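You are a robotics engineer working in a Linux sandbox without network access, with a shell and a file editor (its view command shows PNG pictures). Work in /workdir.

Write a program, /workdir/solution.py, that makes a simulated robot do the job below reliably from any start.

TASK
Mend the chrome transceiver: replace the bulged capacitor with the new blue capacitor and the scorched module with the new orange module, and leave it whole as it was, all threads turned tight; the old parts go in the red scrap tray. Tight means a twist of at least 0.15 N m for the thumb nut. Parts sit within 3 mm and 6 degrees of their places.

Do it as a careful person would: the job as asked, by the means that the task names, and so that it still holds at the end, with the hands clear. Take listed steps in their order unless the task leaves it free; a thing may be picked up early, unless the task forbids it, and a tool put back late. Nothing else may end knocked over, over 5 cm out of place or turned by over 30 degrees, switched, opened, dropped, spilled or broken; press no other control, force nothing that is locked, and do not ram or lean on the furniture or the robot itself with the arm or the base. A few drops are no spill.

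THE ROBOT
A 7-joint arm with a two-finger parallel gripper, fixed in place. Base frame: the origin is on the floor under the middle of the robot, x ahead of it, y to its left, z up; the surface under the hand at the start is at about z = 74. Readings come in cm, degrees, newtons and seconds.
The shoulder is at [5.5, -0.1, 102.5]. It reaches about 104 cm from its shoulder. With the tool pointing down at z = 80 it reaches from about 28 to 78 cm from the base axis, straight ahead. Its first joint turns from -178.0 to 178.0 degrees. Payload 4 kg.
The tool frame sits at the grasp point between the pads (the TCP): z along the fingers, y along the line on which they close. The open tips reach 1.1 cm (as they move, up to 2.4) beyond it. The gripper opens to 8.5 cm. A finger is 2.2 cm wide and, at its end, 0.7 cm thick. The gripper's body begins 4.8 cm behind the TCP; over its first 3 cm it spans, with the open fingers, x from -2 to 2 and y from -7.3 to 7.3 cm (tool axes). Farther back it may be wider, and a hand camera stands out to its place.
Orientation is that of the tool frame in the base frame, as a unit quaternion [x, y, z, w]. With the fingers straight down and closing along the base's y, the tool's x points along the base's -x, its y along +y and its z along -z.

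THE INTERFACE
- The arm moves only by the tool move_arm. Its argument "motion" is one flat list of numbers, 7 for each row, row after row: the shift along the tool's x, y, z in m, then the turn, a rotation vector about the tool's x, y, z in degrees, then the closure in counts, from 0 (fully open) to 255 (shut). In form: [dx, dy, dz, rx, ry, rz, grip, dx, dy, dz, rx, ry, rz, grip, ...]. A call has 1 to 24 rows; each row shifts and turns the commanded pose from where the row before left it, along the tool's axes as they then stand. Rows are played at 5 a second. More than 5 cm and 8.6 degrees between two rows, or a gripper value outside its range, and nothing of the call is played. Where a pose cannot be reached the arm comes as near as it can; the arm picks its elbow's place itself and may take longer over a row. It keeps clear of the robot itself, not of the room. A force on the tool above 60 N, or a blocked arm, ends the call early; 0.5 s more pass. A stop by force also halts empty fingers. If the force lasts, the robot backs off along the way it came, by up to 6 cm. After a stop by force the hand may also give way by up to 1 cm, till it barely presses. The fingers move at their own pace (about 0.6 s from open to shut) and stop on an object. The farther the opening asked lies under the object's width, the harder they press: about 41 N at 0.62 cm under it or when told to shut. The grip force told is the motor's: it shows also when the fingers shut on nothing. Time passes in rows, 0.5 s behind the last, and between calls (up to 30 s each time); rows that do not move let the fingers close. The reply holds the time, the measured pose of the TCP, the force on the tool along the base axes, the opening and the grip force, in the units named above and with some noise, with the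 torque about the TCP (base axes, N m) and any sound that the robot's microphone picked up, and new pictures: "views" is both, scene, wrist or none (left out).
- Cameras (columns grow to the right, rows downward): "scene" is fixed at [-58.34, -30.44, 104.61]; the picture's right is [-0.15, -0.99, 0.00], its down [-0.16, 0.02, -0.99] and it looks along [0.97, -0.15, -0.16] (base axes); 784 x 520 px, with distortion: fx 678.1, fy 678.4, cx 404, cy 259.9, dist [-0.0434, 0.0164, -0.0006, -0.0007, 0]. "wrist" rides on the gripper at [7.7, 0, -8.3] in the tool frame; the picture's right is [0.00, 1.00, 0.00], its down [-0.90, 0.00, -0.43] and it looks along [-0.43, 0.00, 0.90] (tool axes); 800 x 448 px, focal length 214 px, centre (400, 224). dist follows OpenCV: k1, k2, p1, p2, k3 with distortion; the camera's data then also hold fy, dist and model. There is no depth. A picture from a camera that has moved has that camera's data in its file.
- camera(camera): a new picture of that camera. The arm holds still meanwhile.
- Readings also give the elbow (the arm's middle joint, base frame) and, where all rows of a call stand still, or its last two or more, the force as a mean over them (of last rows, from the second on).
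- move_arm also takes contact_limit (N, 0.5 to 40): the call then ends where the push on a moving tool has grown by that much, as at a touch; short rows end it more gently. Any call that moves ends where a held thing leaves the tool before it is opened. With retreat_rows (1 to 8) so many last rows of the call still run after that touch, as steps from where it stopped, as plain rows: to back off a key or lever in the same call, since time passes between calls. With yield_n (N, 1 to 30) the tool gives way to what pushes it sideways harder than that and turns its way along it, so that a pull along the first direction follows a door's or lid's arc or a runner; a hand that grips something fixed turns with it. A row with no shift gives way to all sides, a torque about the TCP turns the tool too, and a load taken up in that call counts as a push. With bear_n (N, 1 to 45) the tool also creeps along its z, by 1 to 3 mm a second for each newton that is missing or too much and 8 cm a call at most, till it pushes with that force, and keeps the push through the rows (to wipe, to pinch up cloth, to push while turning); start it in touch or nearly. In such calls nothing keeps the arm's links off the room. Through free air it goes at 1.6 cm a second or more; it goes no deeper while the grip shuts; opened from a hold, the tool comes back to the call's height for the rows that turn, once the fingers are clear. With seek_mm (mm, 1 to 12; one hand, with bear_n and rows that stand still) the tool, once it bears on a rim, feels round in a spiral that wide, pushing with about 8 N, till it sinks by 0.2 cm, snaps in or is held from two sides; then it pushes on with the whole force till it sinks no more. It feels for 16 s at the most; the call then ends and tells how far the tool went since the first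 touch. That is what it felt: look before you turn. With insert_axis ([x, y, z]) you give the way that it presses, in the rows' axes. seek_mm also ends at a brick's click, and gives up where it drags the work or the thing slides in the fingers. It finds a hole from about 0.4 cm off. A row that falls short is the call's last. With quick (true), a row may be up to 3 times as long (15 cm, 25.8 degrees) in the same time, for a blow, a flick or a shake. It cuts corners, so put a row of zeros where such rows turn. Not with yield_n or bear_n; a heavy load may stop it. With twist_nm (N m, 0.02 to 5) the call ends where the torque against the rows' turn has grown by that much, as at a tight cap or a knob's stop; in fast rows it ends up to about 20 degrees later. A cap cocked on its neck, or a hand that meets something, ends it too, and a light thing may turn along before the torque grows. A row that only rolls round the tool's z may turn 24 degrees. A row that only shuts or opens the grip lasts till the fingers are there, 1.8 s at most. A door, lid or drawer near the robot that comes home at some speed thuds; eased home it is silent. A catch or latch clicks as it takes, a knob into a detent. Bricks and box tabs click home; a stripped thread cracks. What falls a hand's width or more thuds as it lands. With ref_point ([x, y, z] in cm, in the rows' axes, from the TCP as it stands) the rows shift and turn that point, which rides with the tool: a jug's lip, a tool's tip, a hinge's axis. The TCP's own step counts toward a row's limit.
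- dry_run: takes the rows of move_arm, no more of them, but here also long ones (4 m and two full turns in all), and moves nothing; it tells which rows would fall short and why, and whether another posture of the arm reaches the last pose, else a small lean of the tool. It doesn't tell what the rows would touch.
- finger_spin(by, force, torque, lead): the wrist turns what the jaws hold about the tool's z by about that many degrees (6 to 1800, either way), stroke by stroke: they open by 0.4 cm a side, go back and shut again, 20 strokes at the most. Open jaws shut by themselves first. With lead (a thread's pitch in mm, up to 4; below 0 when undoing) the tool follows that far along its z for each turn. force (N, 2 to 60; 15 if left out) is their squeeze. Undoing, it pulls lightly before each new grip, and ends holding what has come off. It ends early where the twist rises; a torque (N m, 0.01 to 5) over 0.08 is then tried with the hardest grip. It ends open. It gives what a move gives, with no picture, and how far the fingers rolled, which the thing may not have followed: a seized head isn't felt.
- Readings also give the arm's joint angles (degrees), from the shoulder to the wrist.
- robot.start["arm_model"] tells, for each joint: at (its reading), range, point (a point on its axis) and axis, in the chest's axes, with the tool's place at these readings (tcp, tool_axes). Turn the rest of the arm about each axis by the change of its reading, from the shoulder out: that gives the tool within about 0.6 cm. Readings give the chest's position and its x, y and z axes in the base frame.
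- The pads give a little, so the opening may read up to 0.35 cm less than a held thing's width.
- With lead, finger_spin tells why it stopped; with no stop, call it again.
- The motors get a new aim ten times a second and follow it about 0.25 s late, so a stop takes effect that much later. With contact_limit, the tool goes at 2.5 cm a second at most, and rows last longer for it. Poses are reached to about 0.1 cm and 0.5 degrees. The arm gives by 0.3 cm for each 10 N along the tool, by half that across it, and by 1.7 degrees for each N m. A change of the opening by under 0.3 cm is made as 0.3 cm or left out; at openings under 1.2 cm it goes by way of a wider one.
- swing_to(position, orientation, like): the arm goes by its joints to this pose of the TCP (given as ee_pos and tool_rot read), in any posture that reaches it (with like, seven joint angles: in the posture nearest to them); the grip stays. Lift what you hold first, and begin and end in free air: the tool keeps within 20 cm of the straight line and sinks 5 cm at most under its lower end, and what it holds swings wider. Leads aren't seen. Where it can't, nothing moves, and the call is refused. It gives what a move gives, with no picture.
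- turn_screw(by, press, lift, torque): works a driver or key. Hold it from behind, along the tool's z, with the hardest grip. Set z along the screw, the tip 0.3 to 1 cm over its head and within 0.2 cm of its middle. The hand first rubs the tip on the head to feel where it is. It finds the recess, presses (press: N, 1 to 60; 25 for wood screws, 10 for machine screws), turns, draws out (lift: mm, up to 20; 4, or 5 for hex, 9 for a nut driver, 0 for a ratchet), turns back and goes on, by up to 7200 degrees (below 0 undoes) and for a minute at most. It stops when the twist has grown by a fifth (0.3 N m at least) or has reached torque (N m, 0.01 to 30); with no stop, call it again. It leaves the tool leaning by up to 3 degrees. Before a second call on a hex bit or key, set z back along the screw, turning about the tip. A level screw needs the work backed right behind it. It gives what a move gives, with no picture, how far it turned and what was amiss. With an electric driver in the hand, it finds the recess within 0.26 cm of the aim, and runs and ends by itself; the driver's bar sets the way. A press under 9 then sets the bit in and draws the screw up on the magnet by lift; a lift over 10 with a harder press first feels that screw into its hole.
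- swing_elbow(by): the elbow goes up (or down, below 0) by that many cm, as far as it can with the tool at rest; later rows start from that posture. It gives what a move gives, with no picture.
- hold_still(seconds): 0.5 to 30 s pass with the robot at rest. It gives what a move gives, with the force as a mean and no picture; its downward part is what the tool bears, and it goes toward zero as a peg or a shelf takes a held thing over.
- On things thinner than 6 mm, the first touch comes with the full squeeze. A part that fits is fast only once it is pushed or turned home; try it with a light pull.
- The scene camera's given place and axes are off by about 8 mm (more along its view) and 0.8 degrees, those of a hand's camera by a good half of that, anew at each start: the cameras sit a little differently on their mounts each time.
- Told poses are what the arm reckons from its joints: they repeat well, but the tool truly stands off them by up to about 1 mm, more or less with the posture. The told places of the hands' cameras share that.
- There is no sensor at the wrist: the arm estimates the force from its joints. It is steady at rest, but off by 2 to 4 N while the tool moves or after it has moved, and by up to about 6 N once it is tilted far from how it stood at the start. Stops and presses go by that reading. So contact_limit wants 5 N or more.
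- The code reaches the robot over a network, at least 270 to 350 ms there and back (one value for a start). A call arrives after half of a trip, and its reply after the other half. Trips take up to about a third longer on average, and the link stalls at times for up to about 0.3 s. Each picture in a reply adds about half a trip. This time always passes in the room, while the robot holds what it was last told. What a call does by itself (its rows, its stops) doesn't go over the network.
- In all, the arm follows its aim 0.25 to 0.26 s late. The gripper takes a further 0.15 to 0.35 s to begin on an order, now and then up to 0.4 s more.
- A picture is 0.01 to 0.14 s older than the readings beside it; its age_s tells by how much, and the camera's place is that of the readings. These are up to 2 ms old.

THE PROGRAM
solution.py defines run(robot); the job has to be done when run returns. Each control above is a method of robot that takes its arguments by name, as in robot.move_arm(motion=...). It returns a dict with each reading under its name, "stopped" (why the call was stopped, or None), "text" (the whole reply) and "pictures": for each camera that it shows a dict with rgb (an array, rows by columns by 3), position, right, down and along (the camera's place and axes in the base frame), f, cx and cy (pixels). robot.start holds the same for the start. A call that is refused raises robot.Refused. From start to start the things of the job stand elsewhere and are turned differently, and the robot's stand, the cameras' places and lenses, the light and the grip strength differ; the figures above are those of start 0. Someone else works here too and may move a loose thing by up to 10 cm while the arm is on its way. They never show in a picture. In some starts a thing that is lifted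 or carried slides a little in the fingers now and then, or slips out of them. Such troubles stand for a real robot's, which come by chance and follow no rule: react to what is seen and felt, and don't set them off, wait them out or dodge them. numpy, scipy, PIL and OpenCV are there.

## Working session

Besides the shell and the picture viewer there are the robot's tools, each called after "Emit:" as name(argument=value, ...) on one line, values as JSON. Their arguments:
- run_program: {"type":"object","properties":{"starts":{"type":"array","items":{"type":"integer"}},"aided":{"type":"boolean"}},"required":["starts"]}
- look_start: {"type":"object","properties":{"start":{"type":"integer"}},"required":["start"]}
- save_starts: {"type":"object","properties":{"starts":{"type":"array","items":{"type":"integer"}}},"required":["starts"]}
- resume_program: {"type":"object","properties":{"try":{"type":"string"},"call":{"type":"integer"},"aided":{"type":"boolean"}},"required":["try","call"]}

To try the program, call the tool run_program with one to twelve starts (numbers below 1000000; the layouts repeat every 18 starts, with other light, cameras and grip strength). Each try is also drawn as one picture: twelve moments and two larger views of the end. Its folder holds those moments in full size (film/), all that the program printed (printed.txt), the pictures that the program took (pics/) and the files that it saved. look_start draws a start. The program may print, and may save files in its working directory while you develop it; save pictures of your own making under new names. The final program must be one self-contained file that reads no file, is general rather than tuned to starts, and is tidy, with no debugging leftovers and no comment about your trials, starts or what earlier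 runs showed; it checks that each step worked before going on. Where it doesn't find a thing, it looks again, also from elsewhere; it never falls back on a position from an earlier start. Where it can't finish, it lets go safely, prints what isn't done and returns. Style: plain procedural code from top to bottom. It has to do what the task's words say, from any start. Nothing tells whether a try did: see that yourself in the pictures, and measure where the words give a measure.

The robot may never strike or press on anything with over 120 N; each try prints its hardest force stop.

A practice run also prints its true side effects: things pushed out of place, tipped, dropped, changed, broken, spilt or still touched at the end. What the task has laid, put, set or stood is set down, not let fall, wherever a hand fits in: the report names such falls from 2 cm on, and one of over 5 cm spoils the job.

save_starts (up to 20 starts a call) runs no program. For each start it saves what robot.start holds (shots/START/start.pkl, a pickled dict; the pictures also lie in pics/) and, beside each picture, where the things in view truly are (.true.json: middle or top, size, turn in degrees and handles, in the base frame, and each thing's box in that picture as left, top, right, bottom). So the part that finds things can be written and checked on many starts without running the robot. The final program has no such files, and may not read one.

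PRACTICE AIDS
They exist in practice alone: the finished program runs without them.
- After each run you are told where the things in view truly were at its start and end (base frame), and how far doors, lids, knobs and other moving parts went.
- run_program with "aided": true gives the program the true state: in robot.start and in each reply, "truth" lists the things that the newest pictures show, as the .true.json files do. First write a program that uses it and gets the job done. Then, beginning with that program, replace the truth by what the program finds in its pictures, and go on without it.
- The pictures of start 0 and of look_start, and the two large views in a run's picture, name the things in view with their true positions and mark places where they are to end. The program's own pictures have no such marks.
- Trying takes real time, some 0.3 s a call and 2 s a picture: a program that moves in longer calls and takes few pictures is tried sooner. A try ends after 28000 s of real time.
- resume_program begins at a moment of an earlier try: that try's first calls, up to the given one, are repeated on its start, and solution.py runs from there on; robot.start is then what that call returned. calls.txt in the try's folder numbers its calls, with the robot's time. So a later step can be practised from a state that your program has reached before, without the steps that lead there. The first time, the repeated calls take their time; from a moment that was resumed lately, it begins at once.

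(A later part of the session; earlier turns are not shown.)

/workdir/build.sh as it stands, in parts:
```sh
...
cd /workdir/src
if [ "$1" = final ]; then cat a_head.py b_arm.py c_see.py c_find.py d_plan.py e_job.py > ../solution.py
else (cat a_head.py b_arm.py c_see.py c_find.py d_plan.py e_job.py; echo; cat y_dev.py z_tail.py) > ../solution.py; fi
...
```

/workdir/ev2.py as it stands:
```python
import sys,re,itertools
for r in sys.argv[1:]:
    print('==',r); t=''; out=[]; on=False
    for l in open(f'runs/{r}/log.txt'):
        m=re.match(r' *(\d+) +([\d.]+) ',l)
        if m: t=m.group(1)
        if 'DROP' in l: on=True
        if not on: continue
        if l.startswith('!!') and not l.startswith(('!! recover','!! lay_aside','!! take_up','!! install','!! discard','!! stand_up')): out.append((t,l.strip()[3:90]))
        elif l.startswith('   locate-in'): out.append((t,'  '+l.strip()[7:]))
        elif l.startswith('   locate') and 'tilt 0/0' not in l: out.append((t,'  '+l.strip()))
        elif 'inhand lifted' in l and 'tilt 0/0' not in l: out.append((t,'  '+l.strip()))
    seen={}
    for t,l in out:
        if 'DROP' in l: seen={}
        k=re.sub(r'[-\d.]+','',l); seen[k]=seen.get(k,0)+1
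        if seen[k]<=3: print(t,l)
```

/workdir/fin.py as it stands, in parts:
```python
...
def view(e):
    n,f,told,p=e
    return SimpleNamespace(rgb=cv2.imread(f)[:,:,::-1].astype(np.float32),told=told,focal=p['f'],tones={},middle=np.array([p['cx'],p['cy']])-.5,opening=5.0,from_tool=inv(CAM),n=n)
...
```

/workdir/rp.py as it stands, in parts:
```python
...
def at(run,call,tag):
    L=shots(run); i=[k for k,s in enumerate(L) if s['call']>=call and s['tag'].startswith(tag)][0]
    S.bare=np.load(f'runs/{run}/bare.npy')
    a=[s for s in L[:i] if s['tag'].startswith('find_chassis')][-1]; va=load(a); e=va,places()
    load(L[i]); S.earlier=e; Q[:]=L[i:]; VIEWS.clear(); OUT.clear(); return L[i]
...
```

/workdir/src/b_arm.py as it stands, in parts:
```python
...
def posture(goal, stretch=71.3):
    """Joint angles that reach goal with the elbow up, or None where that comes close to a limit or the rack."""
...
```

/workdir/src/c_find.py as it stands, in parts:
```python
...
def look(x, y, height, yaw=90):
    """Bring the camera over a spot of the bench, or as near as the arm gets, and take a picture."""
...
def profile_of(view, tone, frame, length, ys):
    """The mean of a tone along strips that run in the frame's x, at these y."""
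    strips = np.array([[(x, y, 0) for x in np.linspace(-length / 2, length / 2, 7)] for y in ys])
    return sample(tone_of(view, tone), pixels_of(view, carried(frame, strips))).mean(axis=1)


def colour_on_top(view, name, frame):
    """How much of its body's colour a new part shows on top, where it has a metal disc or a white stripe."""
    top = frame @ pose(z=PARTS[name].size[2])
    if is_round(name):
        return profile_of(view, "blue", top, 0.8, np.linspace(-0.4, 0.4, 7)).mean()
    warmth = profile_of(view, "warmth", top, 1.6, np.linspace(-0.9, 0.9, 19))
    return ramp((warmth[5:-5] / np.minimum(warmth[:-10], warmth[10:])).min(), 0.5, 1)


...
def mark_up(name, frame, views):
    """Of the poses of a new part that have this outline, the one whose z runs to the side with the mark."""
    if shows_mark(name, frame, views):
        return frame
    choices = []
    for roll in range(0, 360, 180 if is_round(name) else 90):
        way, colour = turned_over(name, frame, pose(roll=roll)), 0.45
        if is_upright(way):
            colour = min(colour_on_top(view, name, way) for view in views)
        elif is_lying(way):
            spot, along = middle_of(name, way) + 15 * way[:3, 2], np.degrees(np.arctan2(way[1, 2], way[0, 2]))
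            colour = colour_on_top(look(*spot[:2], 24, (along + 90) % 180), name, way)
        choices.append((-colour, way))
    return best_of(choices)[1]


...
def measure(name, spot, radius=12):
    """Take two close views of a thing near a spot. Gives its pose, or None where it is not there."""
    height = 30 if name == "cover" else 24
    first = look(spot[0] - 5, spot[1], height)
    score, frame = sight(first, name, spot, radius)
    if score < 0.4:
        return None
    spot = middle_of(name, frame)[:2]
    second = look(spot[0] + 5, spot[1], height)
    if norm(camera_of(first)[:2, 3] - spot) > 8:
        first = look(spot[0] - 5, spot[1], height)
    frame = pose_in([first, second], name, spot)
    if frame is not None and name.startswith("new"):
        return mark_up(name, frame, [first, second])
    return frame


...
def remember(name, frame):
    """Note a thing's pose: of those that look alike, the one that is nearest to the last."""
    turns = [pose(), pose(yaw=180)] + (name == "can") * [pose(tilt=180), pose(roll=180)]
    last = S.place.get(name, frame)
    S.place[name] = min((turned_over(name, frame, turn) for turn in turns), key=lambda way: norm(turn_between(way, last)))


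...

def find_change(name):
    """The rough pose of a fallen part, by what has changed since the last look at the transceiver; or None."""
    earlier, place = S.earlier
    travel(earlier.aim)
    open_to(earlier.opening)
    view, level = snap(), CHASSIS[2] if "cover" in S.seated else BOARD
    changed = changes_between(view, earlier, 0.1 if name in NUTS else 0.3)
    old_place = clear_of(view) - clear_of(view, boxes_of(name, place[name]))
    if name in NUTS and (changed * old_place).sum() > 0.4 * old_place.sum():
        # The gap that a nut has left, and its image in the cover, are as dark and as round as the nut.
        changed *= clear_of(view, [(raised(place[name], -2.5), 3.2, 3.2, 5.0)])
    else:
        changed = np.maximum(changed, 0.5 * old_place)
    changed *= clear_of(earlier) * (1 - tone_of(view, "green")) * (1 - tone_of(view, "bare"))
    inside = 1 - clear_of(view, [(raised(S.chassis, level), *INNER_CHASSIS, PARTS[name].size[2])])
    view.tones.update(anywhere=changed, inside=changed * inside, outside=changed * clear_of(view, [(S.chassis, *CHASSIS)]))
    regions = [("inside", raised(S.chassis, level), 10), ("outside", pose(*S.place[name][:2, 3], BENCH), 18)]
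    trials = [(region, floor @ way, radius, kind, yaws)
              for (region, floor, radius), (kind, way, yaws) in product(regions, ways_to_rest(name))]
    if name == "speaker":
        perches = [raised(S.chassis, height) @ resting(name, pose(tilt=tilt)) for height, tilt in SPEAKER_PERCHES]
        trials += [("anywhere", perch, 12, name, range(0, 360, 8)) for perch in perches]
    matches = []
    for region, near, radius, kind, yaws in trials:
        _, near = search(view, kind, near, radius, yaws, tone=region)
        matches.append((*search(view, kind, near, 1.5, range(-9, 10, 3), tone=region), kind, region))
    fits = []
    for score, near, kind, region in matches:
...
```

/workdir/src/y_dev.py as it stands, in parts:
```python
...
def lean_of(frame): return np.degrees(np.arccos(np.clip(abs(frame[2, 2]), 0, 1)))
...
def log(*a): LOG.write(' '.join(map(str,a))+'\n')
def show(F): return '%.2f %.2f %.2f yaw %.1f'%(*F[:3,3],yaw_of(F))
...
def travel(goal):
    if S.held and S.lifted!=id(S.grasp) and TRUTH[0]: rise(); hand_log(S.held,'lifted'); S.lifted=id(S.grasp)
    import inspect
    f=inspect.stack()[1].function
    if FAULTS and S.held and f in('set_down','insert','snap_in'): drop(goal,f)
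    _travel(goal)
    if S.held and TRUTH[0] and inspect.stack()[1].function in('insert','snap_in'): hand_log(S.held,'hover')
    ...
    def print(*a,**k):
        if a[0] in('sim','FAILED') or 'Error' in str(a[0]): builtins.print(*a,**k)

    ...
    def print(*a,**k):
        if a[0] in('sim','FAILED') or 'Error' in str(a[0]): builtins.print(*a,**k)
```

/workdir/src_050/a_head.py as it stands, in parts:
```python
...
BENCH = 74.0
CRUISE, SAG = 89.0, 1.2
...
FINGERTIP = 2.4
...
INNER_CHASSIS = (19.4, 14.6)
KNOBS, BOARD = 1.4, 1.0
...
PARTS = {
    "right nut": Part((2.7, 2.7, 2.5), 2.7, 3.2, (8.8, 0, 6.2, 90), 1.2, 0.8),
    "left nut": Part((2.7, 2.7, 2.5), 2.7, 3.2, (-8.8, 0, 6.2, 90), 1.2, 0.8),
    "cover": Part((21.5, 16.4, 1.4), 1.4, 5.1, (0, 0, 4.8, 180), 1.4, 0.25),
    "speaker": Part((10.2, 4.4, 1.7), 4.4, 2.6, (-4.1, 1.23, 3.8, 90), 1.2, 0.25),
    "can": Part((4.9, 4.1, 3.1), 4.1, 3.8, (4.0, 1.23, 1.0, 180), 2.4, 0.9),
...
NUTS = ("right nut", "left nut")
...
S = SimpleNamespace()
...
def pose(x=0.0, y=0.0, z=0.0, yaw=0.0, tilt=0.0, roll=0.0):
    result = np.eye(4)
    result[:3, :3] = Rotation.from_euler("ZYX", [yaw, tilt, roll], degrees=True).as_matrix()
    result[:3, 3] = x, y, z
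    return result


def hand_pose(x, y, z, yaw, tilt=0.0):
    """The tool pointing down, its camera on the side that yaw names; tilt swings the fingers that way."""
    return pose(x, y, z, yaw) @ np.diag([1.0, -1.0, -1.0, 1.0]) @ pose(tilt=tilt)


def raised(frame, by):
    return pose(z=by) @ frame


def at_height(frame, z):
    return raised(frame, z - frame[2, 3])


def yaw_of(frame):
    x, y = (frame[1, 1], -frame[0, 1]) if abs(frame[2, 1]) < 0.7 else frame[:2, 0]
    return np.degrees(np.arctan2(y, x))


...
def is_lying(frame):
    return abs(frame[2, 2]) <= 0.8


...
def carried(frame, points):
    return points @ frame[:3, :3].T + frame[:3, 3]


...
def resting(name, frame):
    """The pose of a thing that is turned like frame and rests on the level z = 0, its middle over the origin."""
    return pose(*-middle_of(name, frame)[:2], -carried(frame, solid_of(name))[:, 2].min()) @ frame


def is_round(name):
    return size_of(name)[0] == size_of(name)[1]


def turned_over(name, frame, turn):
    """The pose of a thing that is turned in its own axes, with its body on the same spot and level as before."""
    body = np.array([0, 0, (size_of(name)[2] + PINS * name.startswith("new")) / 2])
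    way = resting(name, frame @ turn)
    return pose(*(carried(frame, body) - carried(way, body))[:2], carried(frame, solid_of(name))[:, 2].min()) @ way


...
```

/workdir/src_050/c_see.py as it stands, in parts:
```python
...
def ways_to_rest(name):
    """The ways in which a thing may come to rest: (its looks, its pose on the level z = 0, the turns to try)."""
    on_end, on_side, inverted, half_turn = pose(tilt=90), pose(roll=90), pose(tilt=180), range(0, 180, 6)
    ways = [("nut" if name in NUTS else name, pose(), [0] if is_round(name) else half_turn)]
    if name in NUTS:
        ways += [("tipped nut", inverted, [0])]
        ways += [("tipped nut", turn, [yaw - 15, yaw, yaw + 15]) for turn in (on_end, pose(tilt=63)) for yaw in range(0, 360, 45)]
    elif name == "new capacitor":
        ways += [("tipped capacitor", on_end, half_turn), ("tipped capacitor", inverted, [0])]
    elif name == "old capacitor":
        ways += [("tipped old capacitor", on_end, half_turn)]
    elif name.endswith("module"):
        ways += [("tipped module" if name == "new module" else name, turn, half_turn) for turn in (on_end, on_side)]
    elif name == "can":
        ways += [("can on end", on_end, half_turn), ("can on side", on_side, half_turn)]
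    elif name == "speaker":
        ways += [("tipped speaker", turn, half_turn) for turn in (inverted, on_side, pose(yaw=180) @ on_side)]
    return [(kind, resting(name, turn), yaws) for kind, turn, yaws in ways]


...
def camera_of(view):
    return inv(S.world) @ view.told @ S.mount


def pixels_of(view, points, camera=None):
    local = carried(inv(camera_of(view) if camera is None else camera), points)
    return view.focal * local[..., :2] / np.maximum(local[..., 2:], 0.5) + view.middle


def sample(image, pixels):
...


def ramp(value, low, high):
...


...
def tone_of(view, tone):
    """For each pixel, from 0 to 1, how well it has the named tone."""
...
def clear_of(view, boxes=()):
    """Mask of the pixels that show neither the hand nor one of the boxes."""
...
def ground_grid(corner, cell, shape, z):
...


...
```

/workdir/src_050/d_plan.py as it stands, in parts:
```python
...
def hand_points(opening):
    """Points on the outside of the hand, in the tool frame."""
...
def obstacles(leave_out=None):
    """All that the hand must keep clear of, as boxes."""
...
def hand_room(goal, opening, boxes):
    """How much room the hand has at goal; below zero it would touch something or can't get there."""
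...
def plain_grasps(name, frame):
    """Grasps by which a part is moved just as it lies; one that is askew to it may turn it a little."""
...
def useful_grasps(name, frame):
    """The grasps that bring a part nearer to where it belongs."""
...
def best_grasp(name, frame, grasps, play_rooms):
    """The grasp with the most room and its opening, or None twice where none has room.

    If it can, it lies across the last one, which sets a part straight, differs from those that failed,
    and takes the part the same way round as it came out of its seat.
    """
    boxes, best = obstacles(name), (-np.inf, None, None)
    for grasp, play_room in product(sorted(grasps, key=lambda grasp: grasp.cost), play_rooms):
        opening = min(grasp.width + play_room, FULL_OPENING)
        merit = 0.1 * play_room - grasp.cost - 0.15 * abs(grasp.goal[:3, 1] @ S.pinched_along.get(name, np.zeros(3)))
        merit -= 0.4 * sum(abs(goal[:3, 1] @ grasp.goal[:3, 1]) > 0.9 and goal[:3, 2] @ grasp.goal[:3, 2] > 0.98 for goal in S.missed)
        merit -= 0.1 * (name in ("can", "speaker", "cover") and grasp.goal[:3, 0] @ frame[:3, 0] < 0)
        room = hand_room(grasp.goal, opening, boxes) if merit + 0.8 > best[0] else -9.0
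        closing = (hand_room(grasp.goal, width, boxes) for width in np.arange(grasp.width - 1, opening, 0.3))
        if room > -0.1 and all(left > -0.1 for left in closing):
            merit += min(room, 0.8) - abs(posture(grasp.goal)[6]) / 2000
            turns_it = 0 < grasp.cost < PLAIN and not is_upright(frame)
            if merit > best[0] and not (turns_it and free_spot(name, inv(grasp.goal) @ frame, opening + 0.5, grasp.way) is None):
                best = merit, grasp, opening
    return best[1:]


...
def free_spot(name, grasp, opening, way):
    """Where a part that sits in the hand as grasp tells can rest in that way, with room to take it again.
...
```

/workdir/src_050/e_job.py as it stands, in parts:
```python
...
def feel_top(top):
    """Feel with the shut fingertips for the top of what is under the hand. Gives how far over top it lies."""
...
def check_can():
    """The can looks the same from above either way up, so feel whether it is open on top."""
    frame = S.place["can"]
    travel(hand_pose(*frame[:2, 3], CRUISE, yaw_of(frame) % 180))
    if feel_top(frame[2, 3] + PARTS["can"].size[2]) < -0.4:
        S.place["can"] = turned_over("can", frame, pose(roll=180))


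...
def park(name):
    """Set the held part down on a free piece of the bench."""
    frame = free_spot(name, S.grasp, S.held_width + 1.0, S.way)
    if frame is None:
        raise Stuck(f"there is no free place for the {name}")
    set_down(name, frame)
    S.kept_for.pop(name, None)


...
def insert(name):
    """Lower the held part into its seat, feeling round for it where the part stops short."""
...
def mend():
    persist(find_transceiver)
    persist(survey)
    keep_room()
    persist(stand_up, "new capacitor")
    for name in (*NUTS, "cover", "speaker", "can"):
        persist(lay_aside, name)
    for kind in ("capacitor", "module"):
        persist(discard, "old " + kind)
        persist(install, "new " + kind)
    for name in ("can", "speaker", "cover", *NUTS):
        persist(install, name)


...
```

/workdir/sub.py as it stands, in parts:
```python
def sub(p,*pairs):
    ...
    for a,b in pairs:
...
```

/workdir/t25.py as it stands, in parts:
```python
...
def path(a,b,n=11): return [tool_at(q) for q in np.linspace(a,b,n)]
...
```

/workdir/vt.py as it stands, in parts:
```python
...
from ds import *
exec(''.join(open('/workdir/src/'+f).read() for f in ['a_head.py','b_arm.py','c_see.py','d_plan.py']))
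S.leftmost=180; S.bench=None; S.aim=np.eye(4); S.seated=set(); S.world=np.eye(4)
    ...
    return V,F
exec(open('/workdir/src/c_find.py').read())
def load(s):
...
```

View /workdir/v/a.png

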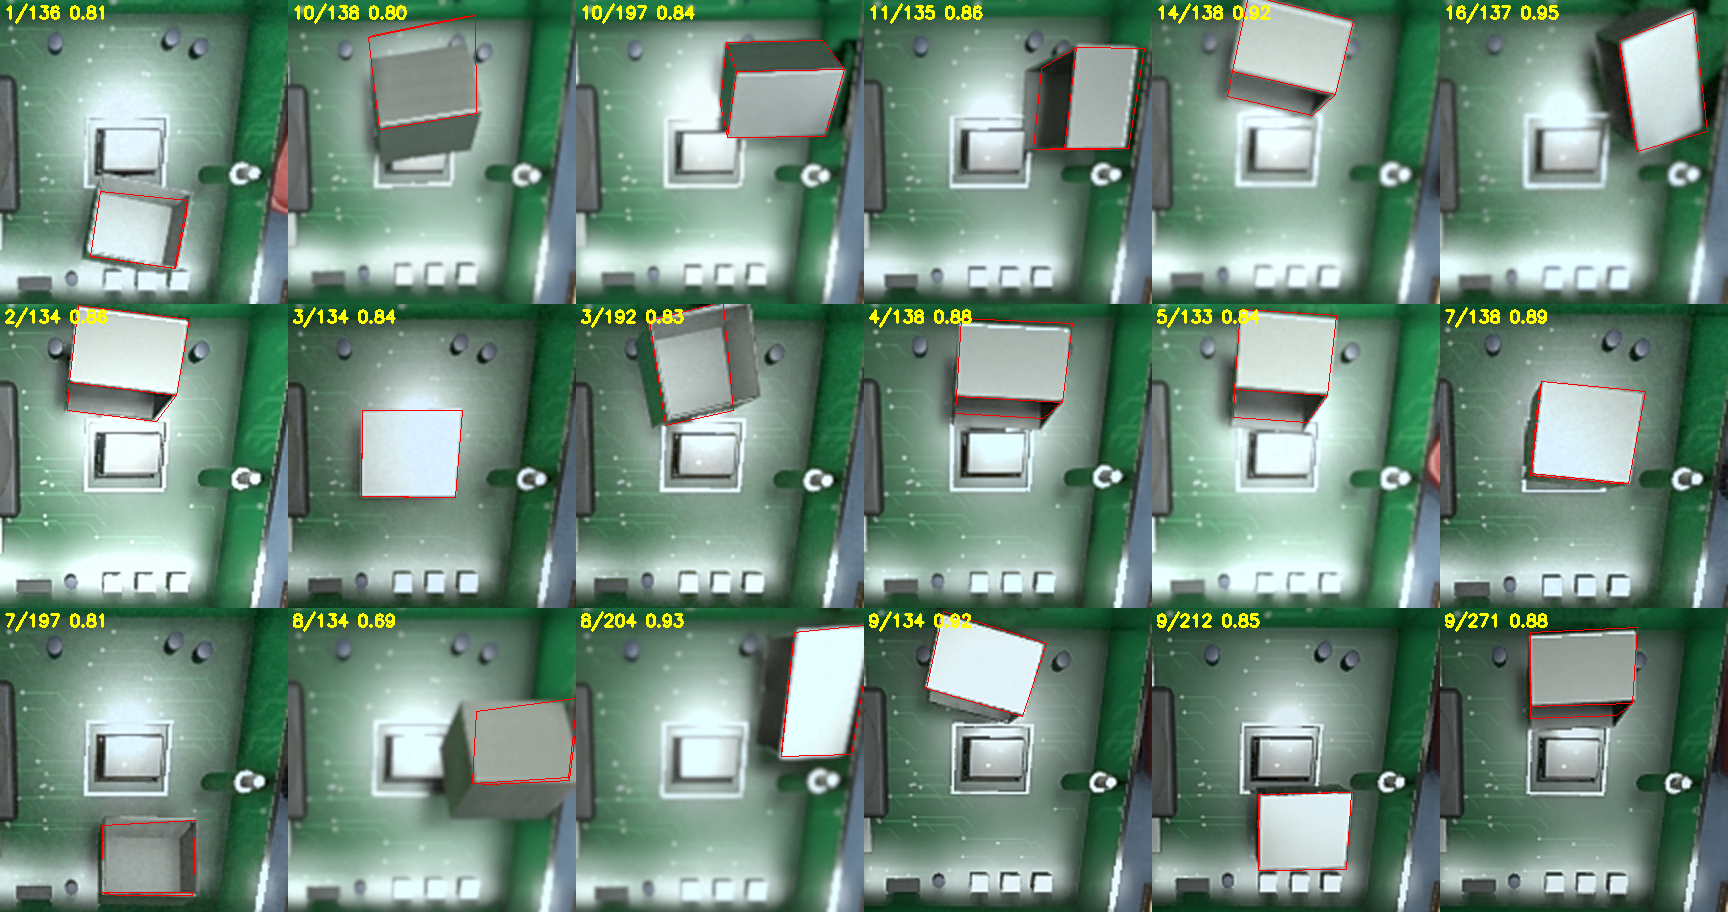

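```bash
cd /workdir; python ev2.py 052_start1 052_start14 052_start9 052_start3 | cut -c1-150
```

```text
== 052_start1
130 DROP can 3.64 0.26 85.89 yaw 4.8
136   in can 4.08 -4.75 77.05 yaw 176.9 err -0.32 -0.27 -0.05 dyaw 7.8 tilt 163/90
144   inhand lifted can [ 0.41  0.04 -0.02] tilt 164/90 dyaw -0.3 w 4.91
153   locate can -26.12 -13.02 74.00 yaw 177.9 moved 0.5 err -0.14 0.06 0.05 dyaw 0.8 tilt 180/0
153 RESULT can aside
159   locate can -26.10 -13.01 74.00 yaw 177.2 moved 0.0 err -0.12 0.08 0.05 dyaw 0.1 tilt 180/0
170 park there is no free place for the can
170 RESULT can FAILED
170 park there is no free place for the can
== 052_start14
132 DROP can 4.13 1.33 88.18 yaw -0.3
138   in can 3.69 2.41 77.05 yaw 0.7 err -0.10 -4.29 -0.25 dyaw 11.7 tilt 101/90
144 seize the fingers came down on something
148   in can 3.90 1.56 75.00 yaw 84.0 err 0.09 -3.59 -0.75 dyaw 6.0 tilt 101/0
154 seize the fingers came down on something
158   in can 3.51 2.28 77.05 yaw 3.0 err -0.22 -4.42 -0.25 dyaw 14.0 tilt 101/90
164 seize the fingers came down on something
210 seize the fingers did not get the can
222   inhand lifted can [-0.01  0.06 -0.78] tilt 99/0 dyaw 0.0 w 4.93
231   locate can -0.07 -13.87 76.05 yaw 179.6 moved 0.7 err -0.07 -0.07 -0.05 dyaw -0.4 tilt 90/90
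231 RESULT can aside
237   locate can -0.04 -13.89 76.05 yaw 179.6 moved 0.0 err -0.04 -0.08 -0.05 dyaw -0.4 tilt 90/90
245   inhand lifted can [-0.06  0.02 -0.01] tilt 91/90 dyaw -0.4 w 3.01
256   locate can -14.03 -14.55 76.05 yaw -180.0 moved 0.1 err -0.09 -0.12 -0.05 dyaw 0.0 tilt 90/90
263   inhand lifted can [-0.07 -0.01  0.06] tilt 90/90 dyaw 0.1 w 4.93
263 REFUSED swing_to it found no way there; nothing moved [  89.   59.    0.   72.   95.   
351 RESULT can FAILED
== 052_start9
128 DROP can 4.15 2.20 87.03 yaw 5.6
134   in can 2.56 3.65 77.05 yaw 166.4 err -0.14 -0.07 -0.05 dyaw -0.6 tilt 90/90
142   inhand lifted can [0.09 0.03 0.01] tilt 90/90 dyaw 0.5 w 4.92
151   locate can -18.43 -14.44 76.05 yaw 166.2 moved 0.1 err -0.06 -0.04 -0.05 dyaw 0.1 tilt 90/90
151 RESULT can aside
157   locate can -18.43 -14.44 76.05 yaw 166.1 moved 0.0 err -0.06 -0.04 -0.05 dyaw 0.0 tilt 90/90
164   inhand lifted can [ 0.09  0.09 -0.01] tilt 90/90 dyaw -0.2 w 4.92
197 RESULT can ok
207 DROP can 4.84 -1.72 88.87 yaw -7.0
212   in can 5.19 -2.75 75.00 yaw 1.9 err -0.08 -0.27 -0.25 dyaw -0.2 tilt 8/0
220   inhand lifted can [ 0.34  0.   -0.25] tilt 8/0 dyaw -0.2 w 4.92
229 RESULT can aside
255 RESULT can ok
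265 DROP can 4.04 1.51 85.80 yaw -0.2
271   in can 4.03 1.25 75.00 yaw 179.3 err -0.17 -3.41 -0.75 dyaw -3.7 tilt 101/0
277 seize the fingers came down on something
281   in can 4.08 1.24 75.00 yaw 178.4 err -0.12 -3.42 -0.75 dyaw -4.6 tilt 101/0
287 seize the fingers came down on something
291   in can 4.08 1.24 75.00 yaw 178.2 err -0.12 -3.43 -0.75 dyaw -4.9 tilt 101/0
297 seize the fingers came down on something
403 RESULT can FAILED
== 052_start3
128 DROP can 3.54 0.29 84.17 yaw 1.6
134   in can 2.70 1.15 75.00 yaw 2.9 err -0.64 0.03 -0.25 dyaw 2.8 tilt 6/0
142   inhand lifted can [ 0.63  0.06 -0.24] tilt 6/0 dyaw 1.3 w 4.16
151 RESULT can aside
177 RESULT can ok
187 DROP can 5.78 1.16 89.00 yaw -6.3
192   in can 3.95 1.30 75.00 yaw 179.8 err 0.75 -3.79 -0.55 dyaw -14.3 tilt 166/0
201 seize the can is caught
204   in can 3.66 -0.68 77.45 yaw 90.6 err 0.66 -4.29 0.45 dyaw 1.4 tilt 167/90
210 seize the fingers did not get the can
214   in can 3.69 -0.71 77.45 yaw 90.2 err 0.20 -4.53 0.35 dyaw 9.1 tilt 164/90
220 seize the fingers did not get the can
247 seize the can is caught
256 seize the fingers did not get the can
269 seize the can is caught
279 seize the can slipped out of the fingers
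326 seize the fingers came down on something
326 RESULT can FAILED
```

```bash
cd /workdir; cat seg.sh; . ./seg.sh; grep -v "search\|  fit " runs/052_start1/log.txt | awk '/DROP/{f=1} f' | cut -c1-170 | head -120
```

```text
seg () 
{ 
    awk -v a=$2 -v b=$3 '/^ *[0-9]+ +[0-9.]+ /{n=$1} n>=a&&n<=b' runs/$1/log.txt | grep -v "^      " | sed "s/ q3=[-0-9]*//; s/{'views': 'wrist'}/pic/; s/contact_limit/cl/" | cut -c1-${4:-170}
}
!! DROP can 3.64 0.26 85.89 yaw 4.8
 131  700.6 move_   3.65   0.27  85.85 y-175 l  4 w5.59 F[-1 -1  0] q3=-2  
 132  703.2 move_   3.65   0.27  85.86 y-175 l  4 w0.00 F[-1 -1  0] q3=-2  
 133  704.3 move_   3.71   0.26  89.08 y-175 l  4 w0.00 F[0 0 1] q3=-2  
>> recover can
 134  710.2 swing  -0.00  -6.86  92.95 y  90 l  6 w0.00 F[0 0 0] q3=1  
 135  711.6 move_  -0.00  -6.86  92.94 y  90 l  6 w2.40 F[0 0 0] q3=1  
 136  712.8 move_  -0.00  -6.86  92.95 y  90 l  6 w2.40 F[0 0 0] q3=1 {'views': 'wrist'} 
   locate-in can 4.08 -4.75 77.05 yaw 176.9 err -0.32 -0.27 -0.05 dyaw 7.8 tilt 163/90
>> seize can
 137  723.1 move_  -0.00  -6.86  92.95 y  90 l  6 w6.92 F[0 0 0] q3=1  
 138  724.5 swing   4.24  -3.17  89.00 y  87 l  0 w6.92 F[-1  0  1] q3=0  
 139  725.5 move_   4.19  -3.21  87.37 y  87 l  0 w6.92 F[-1 -1  0] q3=0  
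 140  730.3 move_   4.15  -3.18  79.33 y  87 l  0 w6.92 F[-1 -1  1] q3=0 {'contact_limit': 6} 
 141  732.2 move_   4.18  -3.19  79.40 y  87 l  0 w4.91 F[-1 -1  1] q3=0  
 142  735.9 move_   4.16  -3.15  82.45 y  87 l  0 w4.91 F[-1  0  0] q3=0 {'contact_limit': 7} 
 143  737.1 move_   4.13  -3.19  89.05 y  87 l  0 w4.91 F[-1 -1  0] q3=1  
>> lay_aside can
>> park can
>> free_spot can
 144  738.4 move_   4.14  -3.19  89.00 y  87 l  0 w4.91 F[-1  0  0] q3=1 {'views': 'wrist'} 
   inhand lifted can [ 0.41  0.04 -0.02] tilt 164/90 dyaw -0.3 w 4.91
 145  741.5 swing -25.96 -13.02  89.00 y  87 l  1 w4.91 F[-1  0  0] q3=0  
 146  742.6 move_ -25.97 -13.01  81.98 y  87 l  1 w4.91 F[ 0 -1  1] q3=0  
 147  747.7 move_ -26.02 -12.99  78.41 y  87 l  0 w4.91 F[-1 -1  1] q3=0 {'contact_limit': 6} STOP
   set_down can -0.06
 148  749.1 move_ -26.02 -12.99  78.41 y  87 l  0 w5.88 F[-1  0  0] q3=0  
 149  750.6 move_ -26.02 -12.99  89.03 y  87 l  1 w5.88 F[ 1 -1  0] q3=0  
 150  752.3 swing -31.01 -19.80  89.01 y  90 l  6 w5.88 F[-1 -1  1] q3=1  
 151  753.4 move_ -31.01 -19.79  89.00 y  90 l  6 w5.88 F[-1 -1  0] q3=1 {'views': 'wrist'} 
 152  755.7 swing -21.15 -19.91  89.06 y  90 l  6 w5.88 F[-1  0  1] q3=2  
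 153  756.8 move_ -21.21 -19.90  89.04 y  90 l  6 w5.88 F[-1 -1  1] q3=2 {'views': 'wrist'} 
   locate can -26.12 -13.02 74.00 yaw 177.9 moved 0.5 err -0.14 0.06 0.05 dyaw 0.8 tilt 180/0
!! RESULT can aside
>> install can
>> take_up can
 154  760.8 swing   0.06  -6.84  92.95 y  90 l  6 w5.88 F[-1 -1  0] q3=1  
 155  762.0 move_   0.03  -6.85  92.96 y  90 l  6 w5.88 F[-1 -1  0] q3=1 {'views': 'wrist'} 
   chassis -0.00 -0.06 74.00 yaw -0.0 moved 0.03 err -0.17 -0.03 -0.00 dyaw -0.1 tilt 0/0
 156  765.8 swing -31.09 -19.81  88.94 y  90 l  6 w5.88 F[0 0 0] q3=1  
 157  767.0 move_ -31.06 -19.78  88.96 y  90 l  6 w5.88 F[0 0 0] q3=1 {'views': 'wrist'} 
 158  769.2 swing -21.20 -19.76  89.04 y  90 l  6 w5.88 F[-1  0  1] q3=2  
 159  770.4 move_ -21.24 -19.75  89.01 y  90 l  6 w5.88 F[-1  0  1] q3=2 {'views': 'wrist'} 
   locate can -26.10 -13.01 74.00 yaw 177.2 moved 0.0 err -0.12 0.08 0.05 dyaw 0.1 tilt 180/0
 160  777.0 swing -26.07 -12.99  89.03 y 177 l  0 w5.88 F[0 0 0] q3=0  
 161  778.5 move_ -26.07 -12.98  89.03 y 177 l  0 w0.00 F[0 0 0] q3=0  
 162  779.9 move_ -26.07 -12.99  81.26 y 177 l  0 w0.00 F[ 0 -1  2] q3=0  
 163  783.0 move_ -26.11 -13.00  78.88 y 177 l  0 w0.00 F[-2  0  1] q3=0 {'contact_limit': 6} 
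   feel_top can -0.60
 164  784.4 move_ -26.07 -13.02  89.02 y 177 l  0 w0.00 F[-1 -1  1] q3=0  
>> seize can
>> free_spot can
 165  786.6 move_ -26.07 -13.02  89.01 y 177 l  0 w5.36 F[-1 -1  1] q3=0  
 166  789.5 swing -27.59 -12.92  89.02 y 177 l 35 w5.36 F[-3 -1  1] q3=-1  
 167  790.8 move_ -27.52 -12.93  80.40 y 177 l 35 w5.36 F[-2 -1  0] q3=0  
 168  793.4 move_ -27.46 -12.93  76.92 y 177 l 35 w5.36 F[-2  0  0] q3=0 {'contact_limit': 6} 
 169  795.3 move_ -27.47 -12.94  76.96 y 177 l 35 w4.11 F[-2  0  0] q3=0  
 170  796.7 move_ -27.52 -12.93  88.99 y 177 l 35 w4.11 F[-3  0  0] q3=0  
>> park can
>> free_spot can
!! park there is no free place for the can
!! install there is no free place for the can
!! RESULT can FAILED
>> park can
>> free_spot can
!! park there is no free place for the can
 171  805.3 move_ -27.47 -12.98  84.35 y 177 l 35 w4.11 F[-1  0  1] q3=0 {'contact_limit': 6} 
 172  810.8 move_ -27.38 -12.96  79.64 y 177 l 35 w4.11 F[-3 -1  0] q3=0 {'contact_limit': 6} 
 173  814.6 move_ -27.41 -12.94  76.98 y 177 l 35 w4.11 F[-1 -1  5] q3=0 {'contact_limit': 6} 
 174  816.0 move_ -27.42 -12.94  76.98 y 177 l 35 w4.11 F[-1  0  1] q3=0 {'contact_limit': 6} STOP
 175  817.4 move_ -27.35 -12.89  76.97 y 177 l 35 w5.12 F[-1  0  0] q3=0  
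 176  819.5 move_ -27.37 -12.93  88.87 y 177 l 35 w5.12 F[-3 -1  1] q3=0  
 177  820.5 move_ -27.30 -12.98  92.89 y 177 l 35 w5.12 F[-2 -1  0] q3=0  
```

```bash
cd /workdir; cat > t36.py <<'EOF'
from rp import *
s=at('052_start1',159,'measure'); F=pose(-26.10,-13.01,74,177.2); F=turned_over('can',F,pose(roll=180)); S.place['can']=F
S.aim=hand_pose(-26,-13,89,177)
g,o=best_grasp('can',F,[*useful_grasps('can',F),*plain_grasps('can',F)],(1.2,.6)); print(show(g.goal),lean_of(g.goal),o,g.cost,g.way)
G=inv(g.goal)@F; S.aim=at_height(g.goal,89)
for op in (5.8,5.3,5.1):
  for dz in (0,.05,-.05,.1):
    r=free_spot('can',inv(pose(z=dz)@g.goal)@F,op,g.way); 
    if r is None: print(op,dz,None)
    else:
        T=r@inv(inv(pose(z=dz)@g.goal)@F); print(op,dz,show(r),'tool',show(T),lean_of(T),hand_room(T,op,obstacles('can')),carried(T,hand_points(op))[:,2].min(),np.round(posture(T)))
print({k:show(v) for k,v in S.place.items()},S.kept_for.keys())
EOF
python t36.py; . ./seg.sh; seg 052_start14 252 351 150 | grep -v "move_.*pic" | head -90
```

```text
-27.53 -12.94 76.95 yaw -2.80 35.0 5.3 0.3161111111111111 [[-0.    0.   -1.    1.55]
 [-0.    1.    0.   -0.  ]
 [ 1.    0.   -0.    2.45]
 [ 0.    0.    0.    1.  ]]
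5.8 0 -23.55 -11.00 76.45 yaw 180.00 tool -23.40 -11.00 77.88 yaw 180.00 54.999999999999986 0.46613946646689053 75.86613946646689 [   6.   72.    0.   56.   32.   98. -150.]
5.8 0.05 -23.55 -11.00 76.45 yaw 180.00 tool -23.45 -11.00 77.88 yaw 180.00 54.999999999999986 0.46613946646689053 75.86613946646689 [   6.   73.    0.   56.   32.   98. -150.]
5.8 -0.05 -23.55 -11.00 76.45 yaw 180.00 tool -23.35 -11.00 77.88 yaw 180.00 54.999999999999986 0.46613946646689053 75.86613946646689 [   6.   72.    0.   56.   32.   98. -150.]
5.8 0.1 -23.55 -11.00 76.45 yaw 180.00 tool -23.50 -11.00 77.88 yaw 180.00 54.999999999999986 0.46613946646689053 75.86613946646689 [   6.   73.    0.   56.   32.   98. -150.]
5.3 0 -23.55 -11.00 76.45 yaw 180.00 tool -23.40 -11.00 77.88 yaw 180.00 54.999999999999986 0.4145175871952973 75.8145175871953 [   6.   72.    0.   56.   32.   98. -150.]
5.3 0.05 -23.55 -11.00 76.45 yaw 180.00 tool -23.45 -11.00 77.88 yaw 180.00 54.999999999999986 0.4145175871952973 75.8145175871953 [   6.   73.    0.   56.   32.   98. -150.]
5.3 -0.05 -23.55 -11.00 76.45 yaw 180.00 tool -23.35 -11.00 77.88 yaw 180.00 54.999999999999986 0.4145175871952973 75.8145175871953 [   6.   72.    0.   56.   32.   98. -150.]
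5.3 0.1 -23.55 -11.00 76.45 yaw 180.00 tool -23.50 -11.00 77.88 yaw 180.00 54.999999999999986 0.4145175871952973 75.8145175871953 [   6.   73.    0.   56.   32.   98. -150.]
5.1 0 None
5.1 0.05 None
5.1 -0.05 None
5.1 0.1 None
{'tray': '18.62 1.04 74.00 yaw 167.26', 'new module': '29.06 -12.68 74.00 yaw 77.99', 'new capacitor': '-0.60 -15.60 74.90 yaw -0.00', 'right nut': '27.00 7.99 74.00 yaw -13.64', 'left nut': '28.03 -3.09 74.00 yaw 13.84', 'cover': '-25.99 0.14 74.00 yaw 179.85', 'can': '-26.10 -13.01 77.10 yaw -2.80'} dict_keys(['speaker'])
   chassis -0.03 -0.06 74.00 yaw 0.0 moved 0.04 err -0.16 -0.12 0.00 dyaw 0.0 tilt 0/0
 253 1059.4 swing -19.01 -22.85  89.03 y  90 l  6 w4.08 F[0 1 0]  
 255 1063.0 swing  -8.97 -22.88  89.01 y  90 l  6 w4.08 F[0 0 0]  
   locate can -14.03 -14.55 76.05 yaw -180.0 moved 0.1 err -0.09 -0.12 -0.05 dyaw 0.0 tilt 90/90
>> seize can
>> free_spot can
 257 1067.7 move_  -9.02 -22.88  89.01 y  90 l  6 w6.08 F[0 0 0]  
 258 1075.3 swing -14.03 -17.42  89.01 y -90 l 28 w6.08 F[0 1 0]  
 259 1076.5 move_ -13.99 -17.38  81.54 y -90 l 28 w6.08 F[0 2 1]  
 260 1079.1 move_ -14.08 -17.34  78.03 y -90 l 28 w6.08 F[1 0 2] {'cl': 6} 
 261 1081.2 move_ -14.08 -17.34  78.08 y -90 l 28 w4.93 F[1 1 4]  
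 262 1082.6 move_ -14.04 -17.40  89.08 y -90 l 28 w4.93 F[-1  2  1]  
>> park can
>> free_spot can
   inhand lifted can [-0.07 -0.01  0.06] tilt 90/90 dyaw 0.1 w 4.93
!! REFUSED swing_to it found no way there; nothing moved [  89.   59.    0.   72.   95.   38. -121.] [82.5, 25.1, -1.1, 115.4, 47.5, 24.1, 100.2]
 264 1092.1 swing -13.99 -17.37  92.98 y 118 l  0 w4.93 F[-1  1  0]  
 265 1093.7 swing -17.55 -13.68  93.01 y 120 l  0 w4.93 F[1 0 0]  
 266 1094.7 swing -18.26 -14.07  93.01 y 121 l  0 w4.93 F[ 0  0 -1]  
 267 1102.0 swing -31.98   8.99  88.98 y  90 l 62 w4.93 F[1 1 2]  
 268 1103.4 move_ -32.01   8.95  80.35 y  90 l 62 w4.93 F[0 0 2]  
 269 1108.5 move_ -31.95   8.95  76.82 y  90 l 62 w4.93 F[2 0 5] {'cl': 6} STOP
   set_down can 0.04
 270 1109.9 move_ -31.95   8.95  76.80 y  90 l 62 w5.92 F[1 0 4]  
 271 1111.4 move_ -31.95   8.89  88.88 y  90 l 62 w5.92 F[0 1 3]  
>> take_up can
 272 1118.0 swing  -0.02  -6.89  92.95 y  90 l  6 w5.92 F[1 1 1]  
   chassis 0.01 -0.04 74.00 yaw 0.1 moved 0.04 err -0.12 -0.10 0.00 dyaw 0.1 tilt 0/0
 274 1122.5 swing -34.72  -2.74  88.97 y  90 l 14 w5.92 F[1 0 1]  
 276 1126.2 swing -27.17  -0.77  88.98 y  90 l  6 w5.92 F[-1  0  0]  
 278 1129.2 swing -34.76  -2.77  89.00 y  90 l 14 w5.92 F[0 2 1]  
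   locate can -32.07 10.94 74.00 yaw -0.7 moved 0.1 err -0.18 -0.09 0.05 dyaw -0.7 tilt 180/0
!! take_up a place was out of reach
!! install a place was out of reach
>> install can
>> take_up can
 280 1134.4 swing   0.00  -6.86  92.98 y  90 l  6 w5.92 F[0 1 3]  
   chassis 0.01 -0.05 74.00 yaw 0.1 moved 0.01 err -0.12 -0.11 0.00 dyaw 0.1 tilt 0/0
 282 1139.0 swing -34.70  -2.73  88.93 y  90 l 14 w5.92 F[ 1 -1  0]  
 284 1142.5 swing -27.22  -0.80  89.02 y  90 l  6 w5.92 F[-1  0  1]  
 286 1145.5 swing -34.73  -2.77  88.99 y  90 l 14 w5.92 F[-1  1  1]  
   locate can -32.13 10.93 74.00 yaw -0.3 moved 0.1 err -0.24 -0.10 0.05 dyaw -0.3 tilt 180/0
!! take_up a place was out of reach
!! install a place was out of reach
>> install can
>> take_up can
 288 1150.8 swing   0.03  -6.83  92.97 y  90 l  6 w5.92 F[0 0 1]  
   chassis 0.00 -0.06 74.00 yaw 0.0 moved 0.02 err -0.13 -0.12 0.00 dyaw 0.0 tilt 0/0
 290 1155.4 swing -34.73  -2.77  88.92 y  90 l 14 w5.92 F[1 1 2]  
 292 1158.9 swing -27.27  -0.80  89.01 y  90 l  6 w5.92 F[0 1 2]  
 294 1161.8 swing -34.73  -2.74  89.08 y  90 l 14 w5.92 F[1 1 0]  
   locate can -32.04 10.95 74.00 yaw -0.7 moved 0.1 err -0.14 -0.08 0.05 dyaw -0.7 tilt 180/0
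!! take_up a place was out of reach
!! install a place was out of reach
>> install can
>> take_up can
 296 1167.2 swing  -0.02  -6.89  92.97 y  90 l  6 w5.92 F[0 1 2]  
   chassis 0.01 -0.03 74.00 yaw 0.1 moved 0.03 err -0.13 -0.10 0.00 dyaw 0.1 tilt 0/0
 298 1171.9 swing -34.72  -2.71  89.03 y  90 l 14 w5.92 F[2 0 2]  
 300 1175.4 swing -27.15  -0.79  89.01 y  90 l  6 w5.92 F[-1  0  0]  
 302 1178.3 swing -34.75  -2.74  89.05 y  90 l 14 w5.92 F[0 1 1]  
   locate can -32.07 10.94 74.00 yaw -0.4 moved 0.0 err -0.17 -0.08 0.05 dyaw -0.4 tilt 180/0
!! take_up a place was out of reach
!! install a place was out of reach
>> install can
>> take_up can
 304 1183.5 swing  -0.00  -6.88  92.99 y  90 l  6 w5.92 F[-1  1  0]  
   chassis 0.02 -0.05 74.00 yaw -0.0 moved 0.02 err -0.12 -0.12 0.00 dyaw -0.0 tilt 0/0
 306 1188.0 swing -34.76  -2.73  88.97 y  90 l 14 w5.92 F[ 0 -1  1]  
 308 1191.7 swing -27.25  -0.82  88.99 y  90 l  6 w5.92 F[1 2 0]  
 310 1194.7 swing -34.68  -2.74  88.98 y  90 l 14 w5.92 F[1 0 1]  
   locate can -32.09 10.95 74.00 yaw -0.2 moved 0.0 err -0.20 -0.08 0.05 dyaw -0.2 tilt 180/0
!! take_up a place was out of reach
!! install a place was out of reach
>> install can
>> take_up can
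 312 1199.9 swing   0.03  -6.84  92.98 y  90 l  6 w5.92 F[0 2 2]  
   chassis 0.01 -0.03 74.00 yaw 0.1 moved 0.02 err -0.12 -0.10 0.00 dyaw 0.1 tilt 0/0
 314 1204.6 swing -34.71  -2.79  89.02 y  90 l 14 w5.92 F[0 1 1]  
 316 1208.2 swing -27.10  -0.82  89.03 y  90 l  6 w5.92 F[0 1 1]  
 318 1211.1 swing -34.69  -2.70  89.02 y  90 l 14 w5.92 F[0 0 1]  
   locate can -32.03 10.95 74.00 yaw -0.2 moved 0.1 err -0.14 -0.08 0.05 dyaw -0.2 tilt 180/0
!! take_up a place was out of reach
!! install a place was out of reach
>> install can
>> take_up can
 320 1216.1 swing   0.02  -6.81  92.91 y  90 l  6 w5.92 F[-1 -1  1]  
   chassis 0.02 -0.05 74.00 yaw -0.0 moved 0.01 err -0.12 -0.11 0.00 dyaw -0.0 tilt 0/0
 322 1220.7 swing -34.73  -2.75  88.97 y  90 l 14 w5.92 F[0 0 1]  
 324 1224.2 swing -27.26  -0.75  89.01 y  90 l  6 w5.92 F[1 0 2]  
```

```bash
cd /workdir; cat sub.py; cat build.sh; python - <<'EOF'
from sub import sub
s=open('src/c_see.py').read()
s+='''

def edge_maps(view, blur):
    """For twelve directions, how plainly an edge runs that way at each pixel."""
    light, mask, maps = np.log(cv2.GaussianBlur(view.rgb, (0, 0), 0.8) + 20), clear_of(view), []
    rightward, downward = (cv2.Sobel(light, cv2.CV_32F, *order) / 8 for order in ((1, 0), (0, 1)))
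    for angle in np.radians(np.arange(0, 180, 15)):
        across, along = (abs(downward * np.cos(way) - rightward * np.sin(way)).max(axis=2) for way in (angle, angle + np.pi / 2))
        maps.append(cv2.GaussianBlur(ramp(across - 2 * along, 0.005, 0.03) * mask, (0, 0), blur))
    return np.array(maps)


def rate_boxes(view, maps, size, axes, middles):
    """For each pose of a box, how well the view bears out the edges that face the camera."""
    faces = np.array([(first * np.eye(3)[axis - 1], second * np.eye(3)[axis - 2])
                      for axis, first, second in product(range(3), (-1, 1), (-1, 1))])
    ends = (faces.sum(axis=1)[:, None] + [[-1], [1]] * np.cross(faces[:, 0], faces[:, 1])[:, None]) * size / 2
    eyes = np.einsum("nji,nj->ni", axes, camera_of(view)[:3, 3] - middles)
    facing = (np.einsum("ni,eki->nek", eyes, faces) > abs(faces) @ size / 2).any(axis=2)
    ends = pixels_of(view, np.einsum("nji,eki->nekj", axes, ends) + middles[:, None, None])
    runs = ends[:, :, 1] - ends[:, :, 0]
    ways = np.round(np.arctan2(runs[..., 1], runs[..., 0]) * len(maps) / np.pi).astype(int) % len(maps)
    pixels = np.round(ends[:, :, :1] + np.linspace(0.1, 0.9, 6)[:, None] * runs[:, :, None]).astype(int)
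    pixels = np.clip(pixels, 0, np.array(maps.shape[:0:-1]) - 1)
    weights = facing * norm(runs, axis=2)
    return (maps[ways[..., None], pixels[..., 1], pixels[..., 0]].mean(axis=2) * weights).sum(axis=1) / weights.sum(axis=1)


def fit_box(views, size, spots):
    """Fit a box that lies anyhow to the edges in the views. Gives how well it fits, and its pose.

    It begins with poses at random, their lowest corners at the level of the spots, and improves the best ones.
    """
    chance, size = np.random.default_rng(0), np.array(size)

    def placed(trials):
        axes = Rotation.from_rotvec(trials[:, 3:] / 3).as_matrix()
        return axes, trials[:, :3] + np.outer(abs(axes[:, 2]) @ size / 2, (0, 0, 1))

    def rate(trials):
        return np.mean([rate_boxes(view, each, size, *placed(trials)) for view, each in zip(views, maps)], axis=0)

    trials = np.hstack([spots, 3 * Rotation.from_quat(chance.normal(size=(len(spots), 4))).as_rotvec()])
    for blur, count, step in ((3, 600, 0.3), (2, 150, 0.15), (1, 30, 0.06)):
        maps = [edge_maps(view, blur) for view in views]
        trials = trials[np.argsort(-rate(trials))[:count]]
        scores = rate(trials)
        for _ in range(60):
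            others = trials + chance.normal(0, step, trials.shape) * chance.uniform(0.2, 1, (count, 1))
            rated = rate(others)
            trials, scores = np.where((rated > scores)[:, None], others, trials), np.maximum(rated, scores)
    axes, middles = placed(trials)
    frame = pose(*middles[scores.argmax()])
    frame[:3, :3] = axes[scores.argmax()]
    return scores.max(), frame @ pose(z=-size[2] / 2)
'''
open('src/c_see.py','w').write(s)
sub('c_find.py',('''def find_change(name):''','''def can_in_chassis(view):
    """The pose of the can where the view shows a change in the open chassis, by its edges from all sides; or None."""
    grid = carried(S.chassis, ground_grid(np.array(INNER_CHASSIS) / -2, 0.1, (146, 194), BOARD + 2.5))
    weights = cv2.GaussianBlur(sample(tone_of(view, "inside"), pixels_of(view, grid)), (0, 0), 15).ravel()
    if weights.max() < 0.2:
        return None
    spots = np.random.default_rng(0).choice(grid.reshape(-1, 3), 60000, p=weights / weights.sum())
    spots[:, 2] = BENCH + BOARD + np.linspace(-1, 2, len(spots)).clip(0)
    views = [view] + [look(*carried(S.chassis, np.array([x, y, 0]))[:2], 24) for x, y in ((-5, -4), (8, -4), (2, 6))]
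    score, frame = fit_box(views, PARTS["can"].size, spots)
    return frame if score > 0.55 else None


def find_change(name):'''),
('''    regions = [("inside", raised(S.chassis, level), 10), ("outside", pose(*S.place[name][:2, 3], BENCH), 18)]
''','''    regions = [("inside", raised(S.chassis, level), 10), ("outside", pose(*S.place[name][:2, 3], BENCH), 18)]
    if name == "can":
        return can_in_chassis(view)
'''),
('''    if is_round(name):
        return profile_of(view, "blue", top''','''    if name == "can":
        return 1 - profile_of(view, "bare", top, 2.4, np.linspace(-1.2, 1.2, 7)).mean()
    if is_round(name):
        return profile_of(view, "blue", top'''),
('''    for roll in range(0, 360, 180 if is_round(name) else 90):''','''    for roll in range(0, 360, 90 if name == "new module" else 180):'''),
('''    if frame is not None and name.startswith("new"):''','''    if frame is not None and (name.startswith("new") or name == "can" and is_lying(frame)):'''),
('''(name == "can") * [pose(tilt=180), pose(roll=180)]''','''(name == "can" and not is_lying(frame)) * [pose(tilt=180), pose(roll=180)]'''))
sub('d_plan.py',('free_spot(name, inv(grasp.goal) @ frame, opening + 0.5, grasp.way)','free_spot(name, inv(grasp.goal) @ frame, grasp.width + 1.0, grasp.way)'))
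sub('e_job.py',('''    travel(hand_pose(*frame[:2, 3], CRUISE, yaw_of(frame) % 180))
    if feel_top(frame[2, 3] + PARTS["can"].size[2]) < -0.4:
        S.place["can"] = turned_over("can", frame, pose(roll=180))
''','''    top = frame[2, 3] + PARTS["can"].size[2]
    goals = [hand_pose(*frame[:2, 3], top + FINGERTIP, yaw_of(frame) % 180 + turn) for turn in (0, 90, 180, 270)]
    for goal in [goal for goal in goals if hand_room(goal, 0, obstacles("can")) > 0.3][:1]:
        travel(at_height(goal, CRUISE))
        if feel_top(top) < -0.4:
            S.place["can"] = turned_over("can", frame, pose(roll=180))
'''),
('''    """Set the held part down on a free piece of the bench."""
    frame = free_spot(name, S.grasp, S.held_width + 1.0, S.way)
    if frame is None:
''','''    """Set the held part down on a free piece of the bench: the way that was planned, or else as it is held."""
    frame = free_spot(name, S.grasp, S.held_width + 1.0, S.way)
    if frame is None:
        frame = free_spot(name, S.grasp, S.held_width + 1.0, resting(name, pose(*[0] * 3) @ at_origin(S.aim @ S.grasp)))
    if frame is None:
'''),
('for name in (*NUTS, "cover", "speaker", "can"):','for name in (*NUTS, "cover", "can", "speaker"):'),
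('for name in ("can", "speaker", "cover", *NUTS):','for name in ("speaker", "can", "cover", *NUTS):'))
EOF
python - <<'EOF'
import sys; sys.path.insert(0,'/workdir')
from vt import *
F=pose(3,4,77,30,20,10); print(resting('can',F), resting('can',pose(0,0,0,30,20,10)))
EOF
```

```text
def sub(p,*pairs):
    p='/workdir/src/'+p; s=open(p).read()
    for a,b in pairs:
        assert s.count(a)==1,(p,a,s.count(a))
        s=s.replace(a,b)
    open(p,'w').write(s)
def between(p,a,b,new):
    p='/workdir/src/'+p; s=open(p).read(); i=s.index(a); j=s.index(b,i) if b else len(s)
    open(p,'w').write(s[:i]+new+s[j:])
#!/bin/bash
cd /workdir/src
if [ "$1" = final ]; then cat a_head.py b_arm.py c_see.py c_find.py d_plan.py e_job.py > ../solution.py
else (cat a_head.py b_arm.py c_see.py c_find.py d_plan.py e_job.py; echo; cat y_dev.py z_tail.py) > ../solution.py; fi
python -m pyflakes ../solution.py 2>/dev/null | grep -v redefinition; python -c "compile(open('../solution.py').read(),'s','exec')"
[[ 0.81 -0.44  0.38 -0.59]
 [ 0.47  0.88  0.02 -0.03]
 [-0.34  0.16  0.93  1.17]
 [ 0.    0.    0.    1.  ]] [[ 0.81 -0.44  0.38 -0.59]
 [ 0.47  0.88  0.02 -0.03]
 [-0.34  0.16  0.93  1.17]
 [ 0.    0.    0.    1.  ]]
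```

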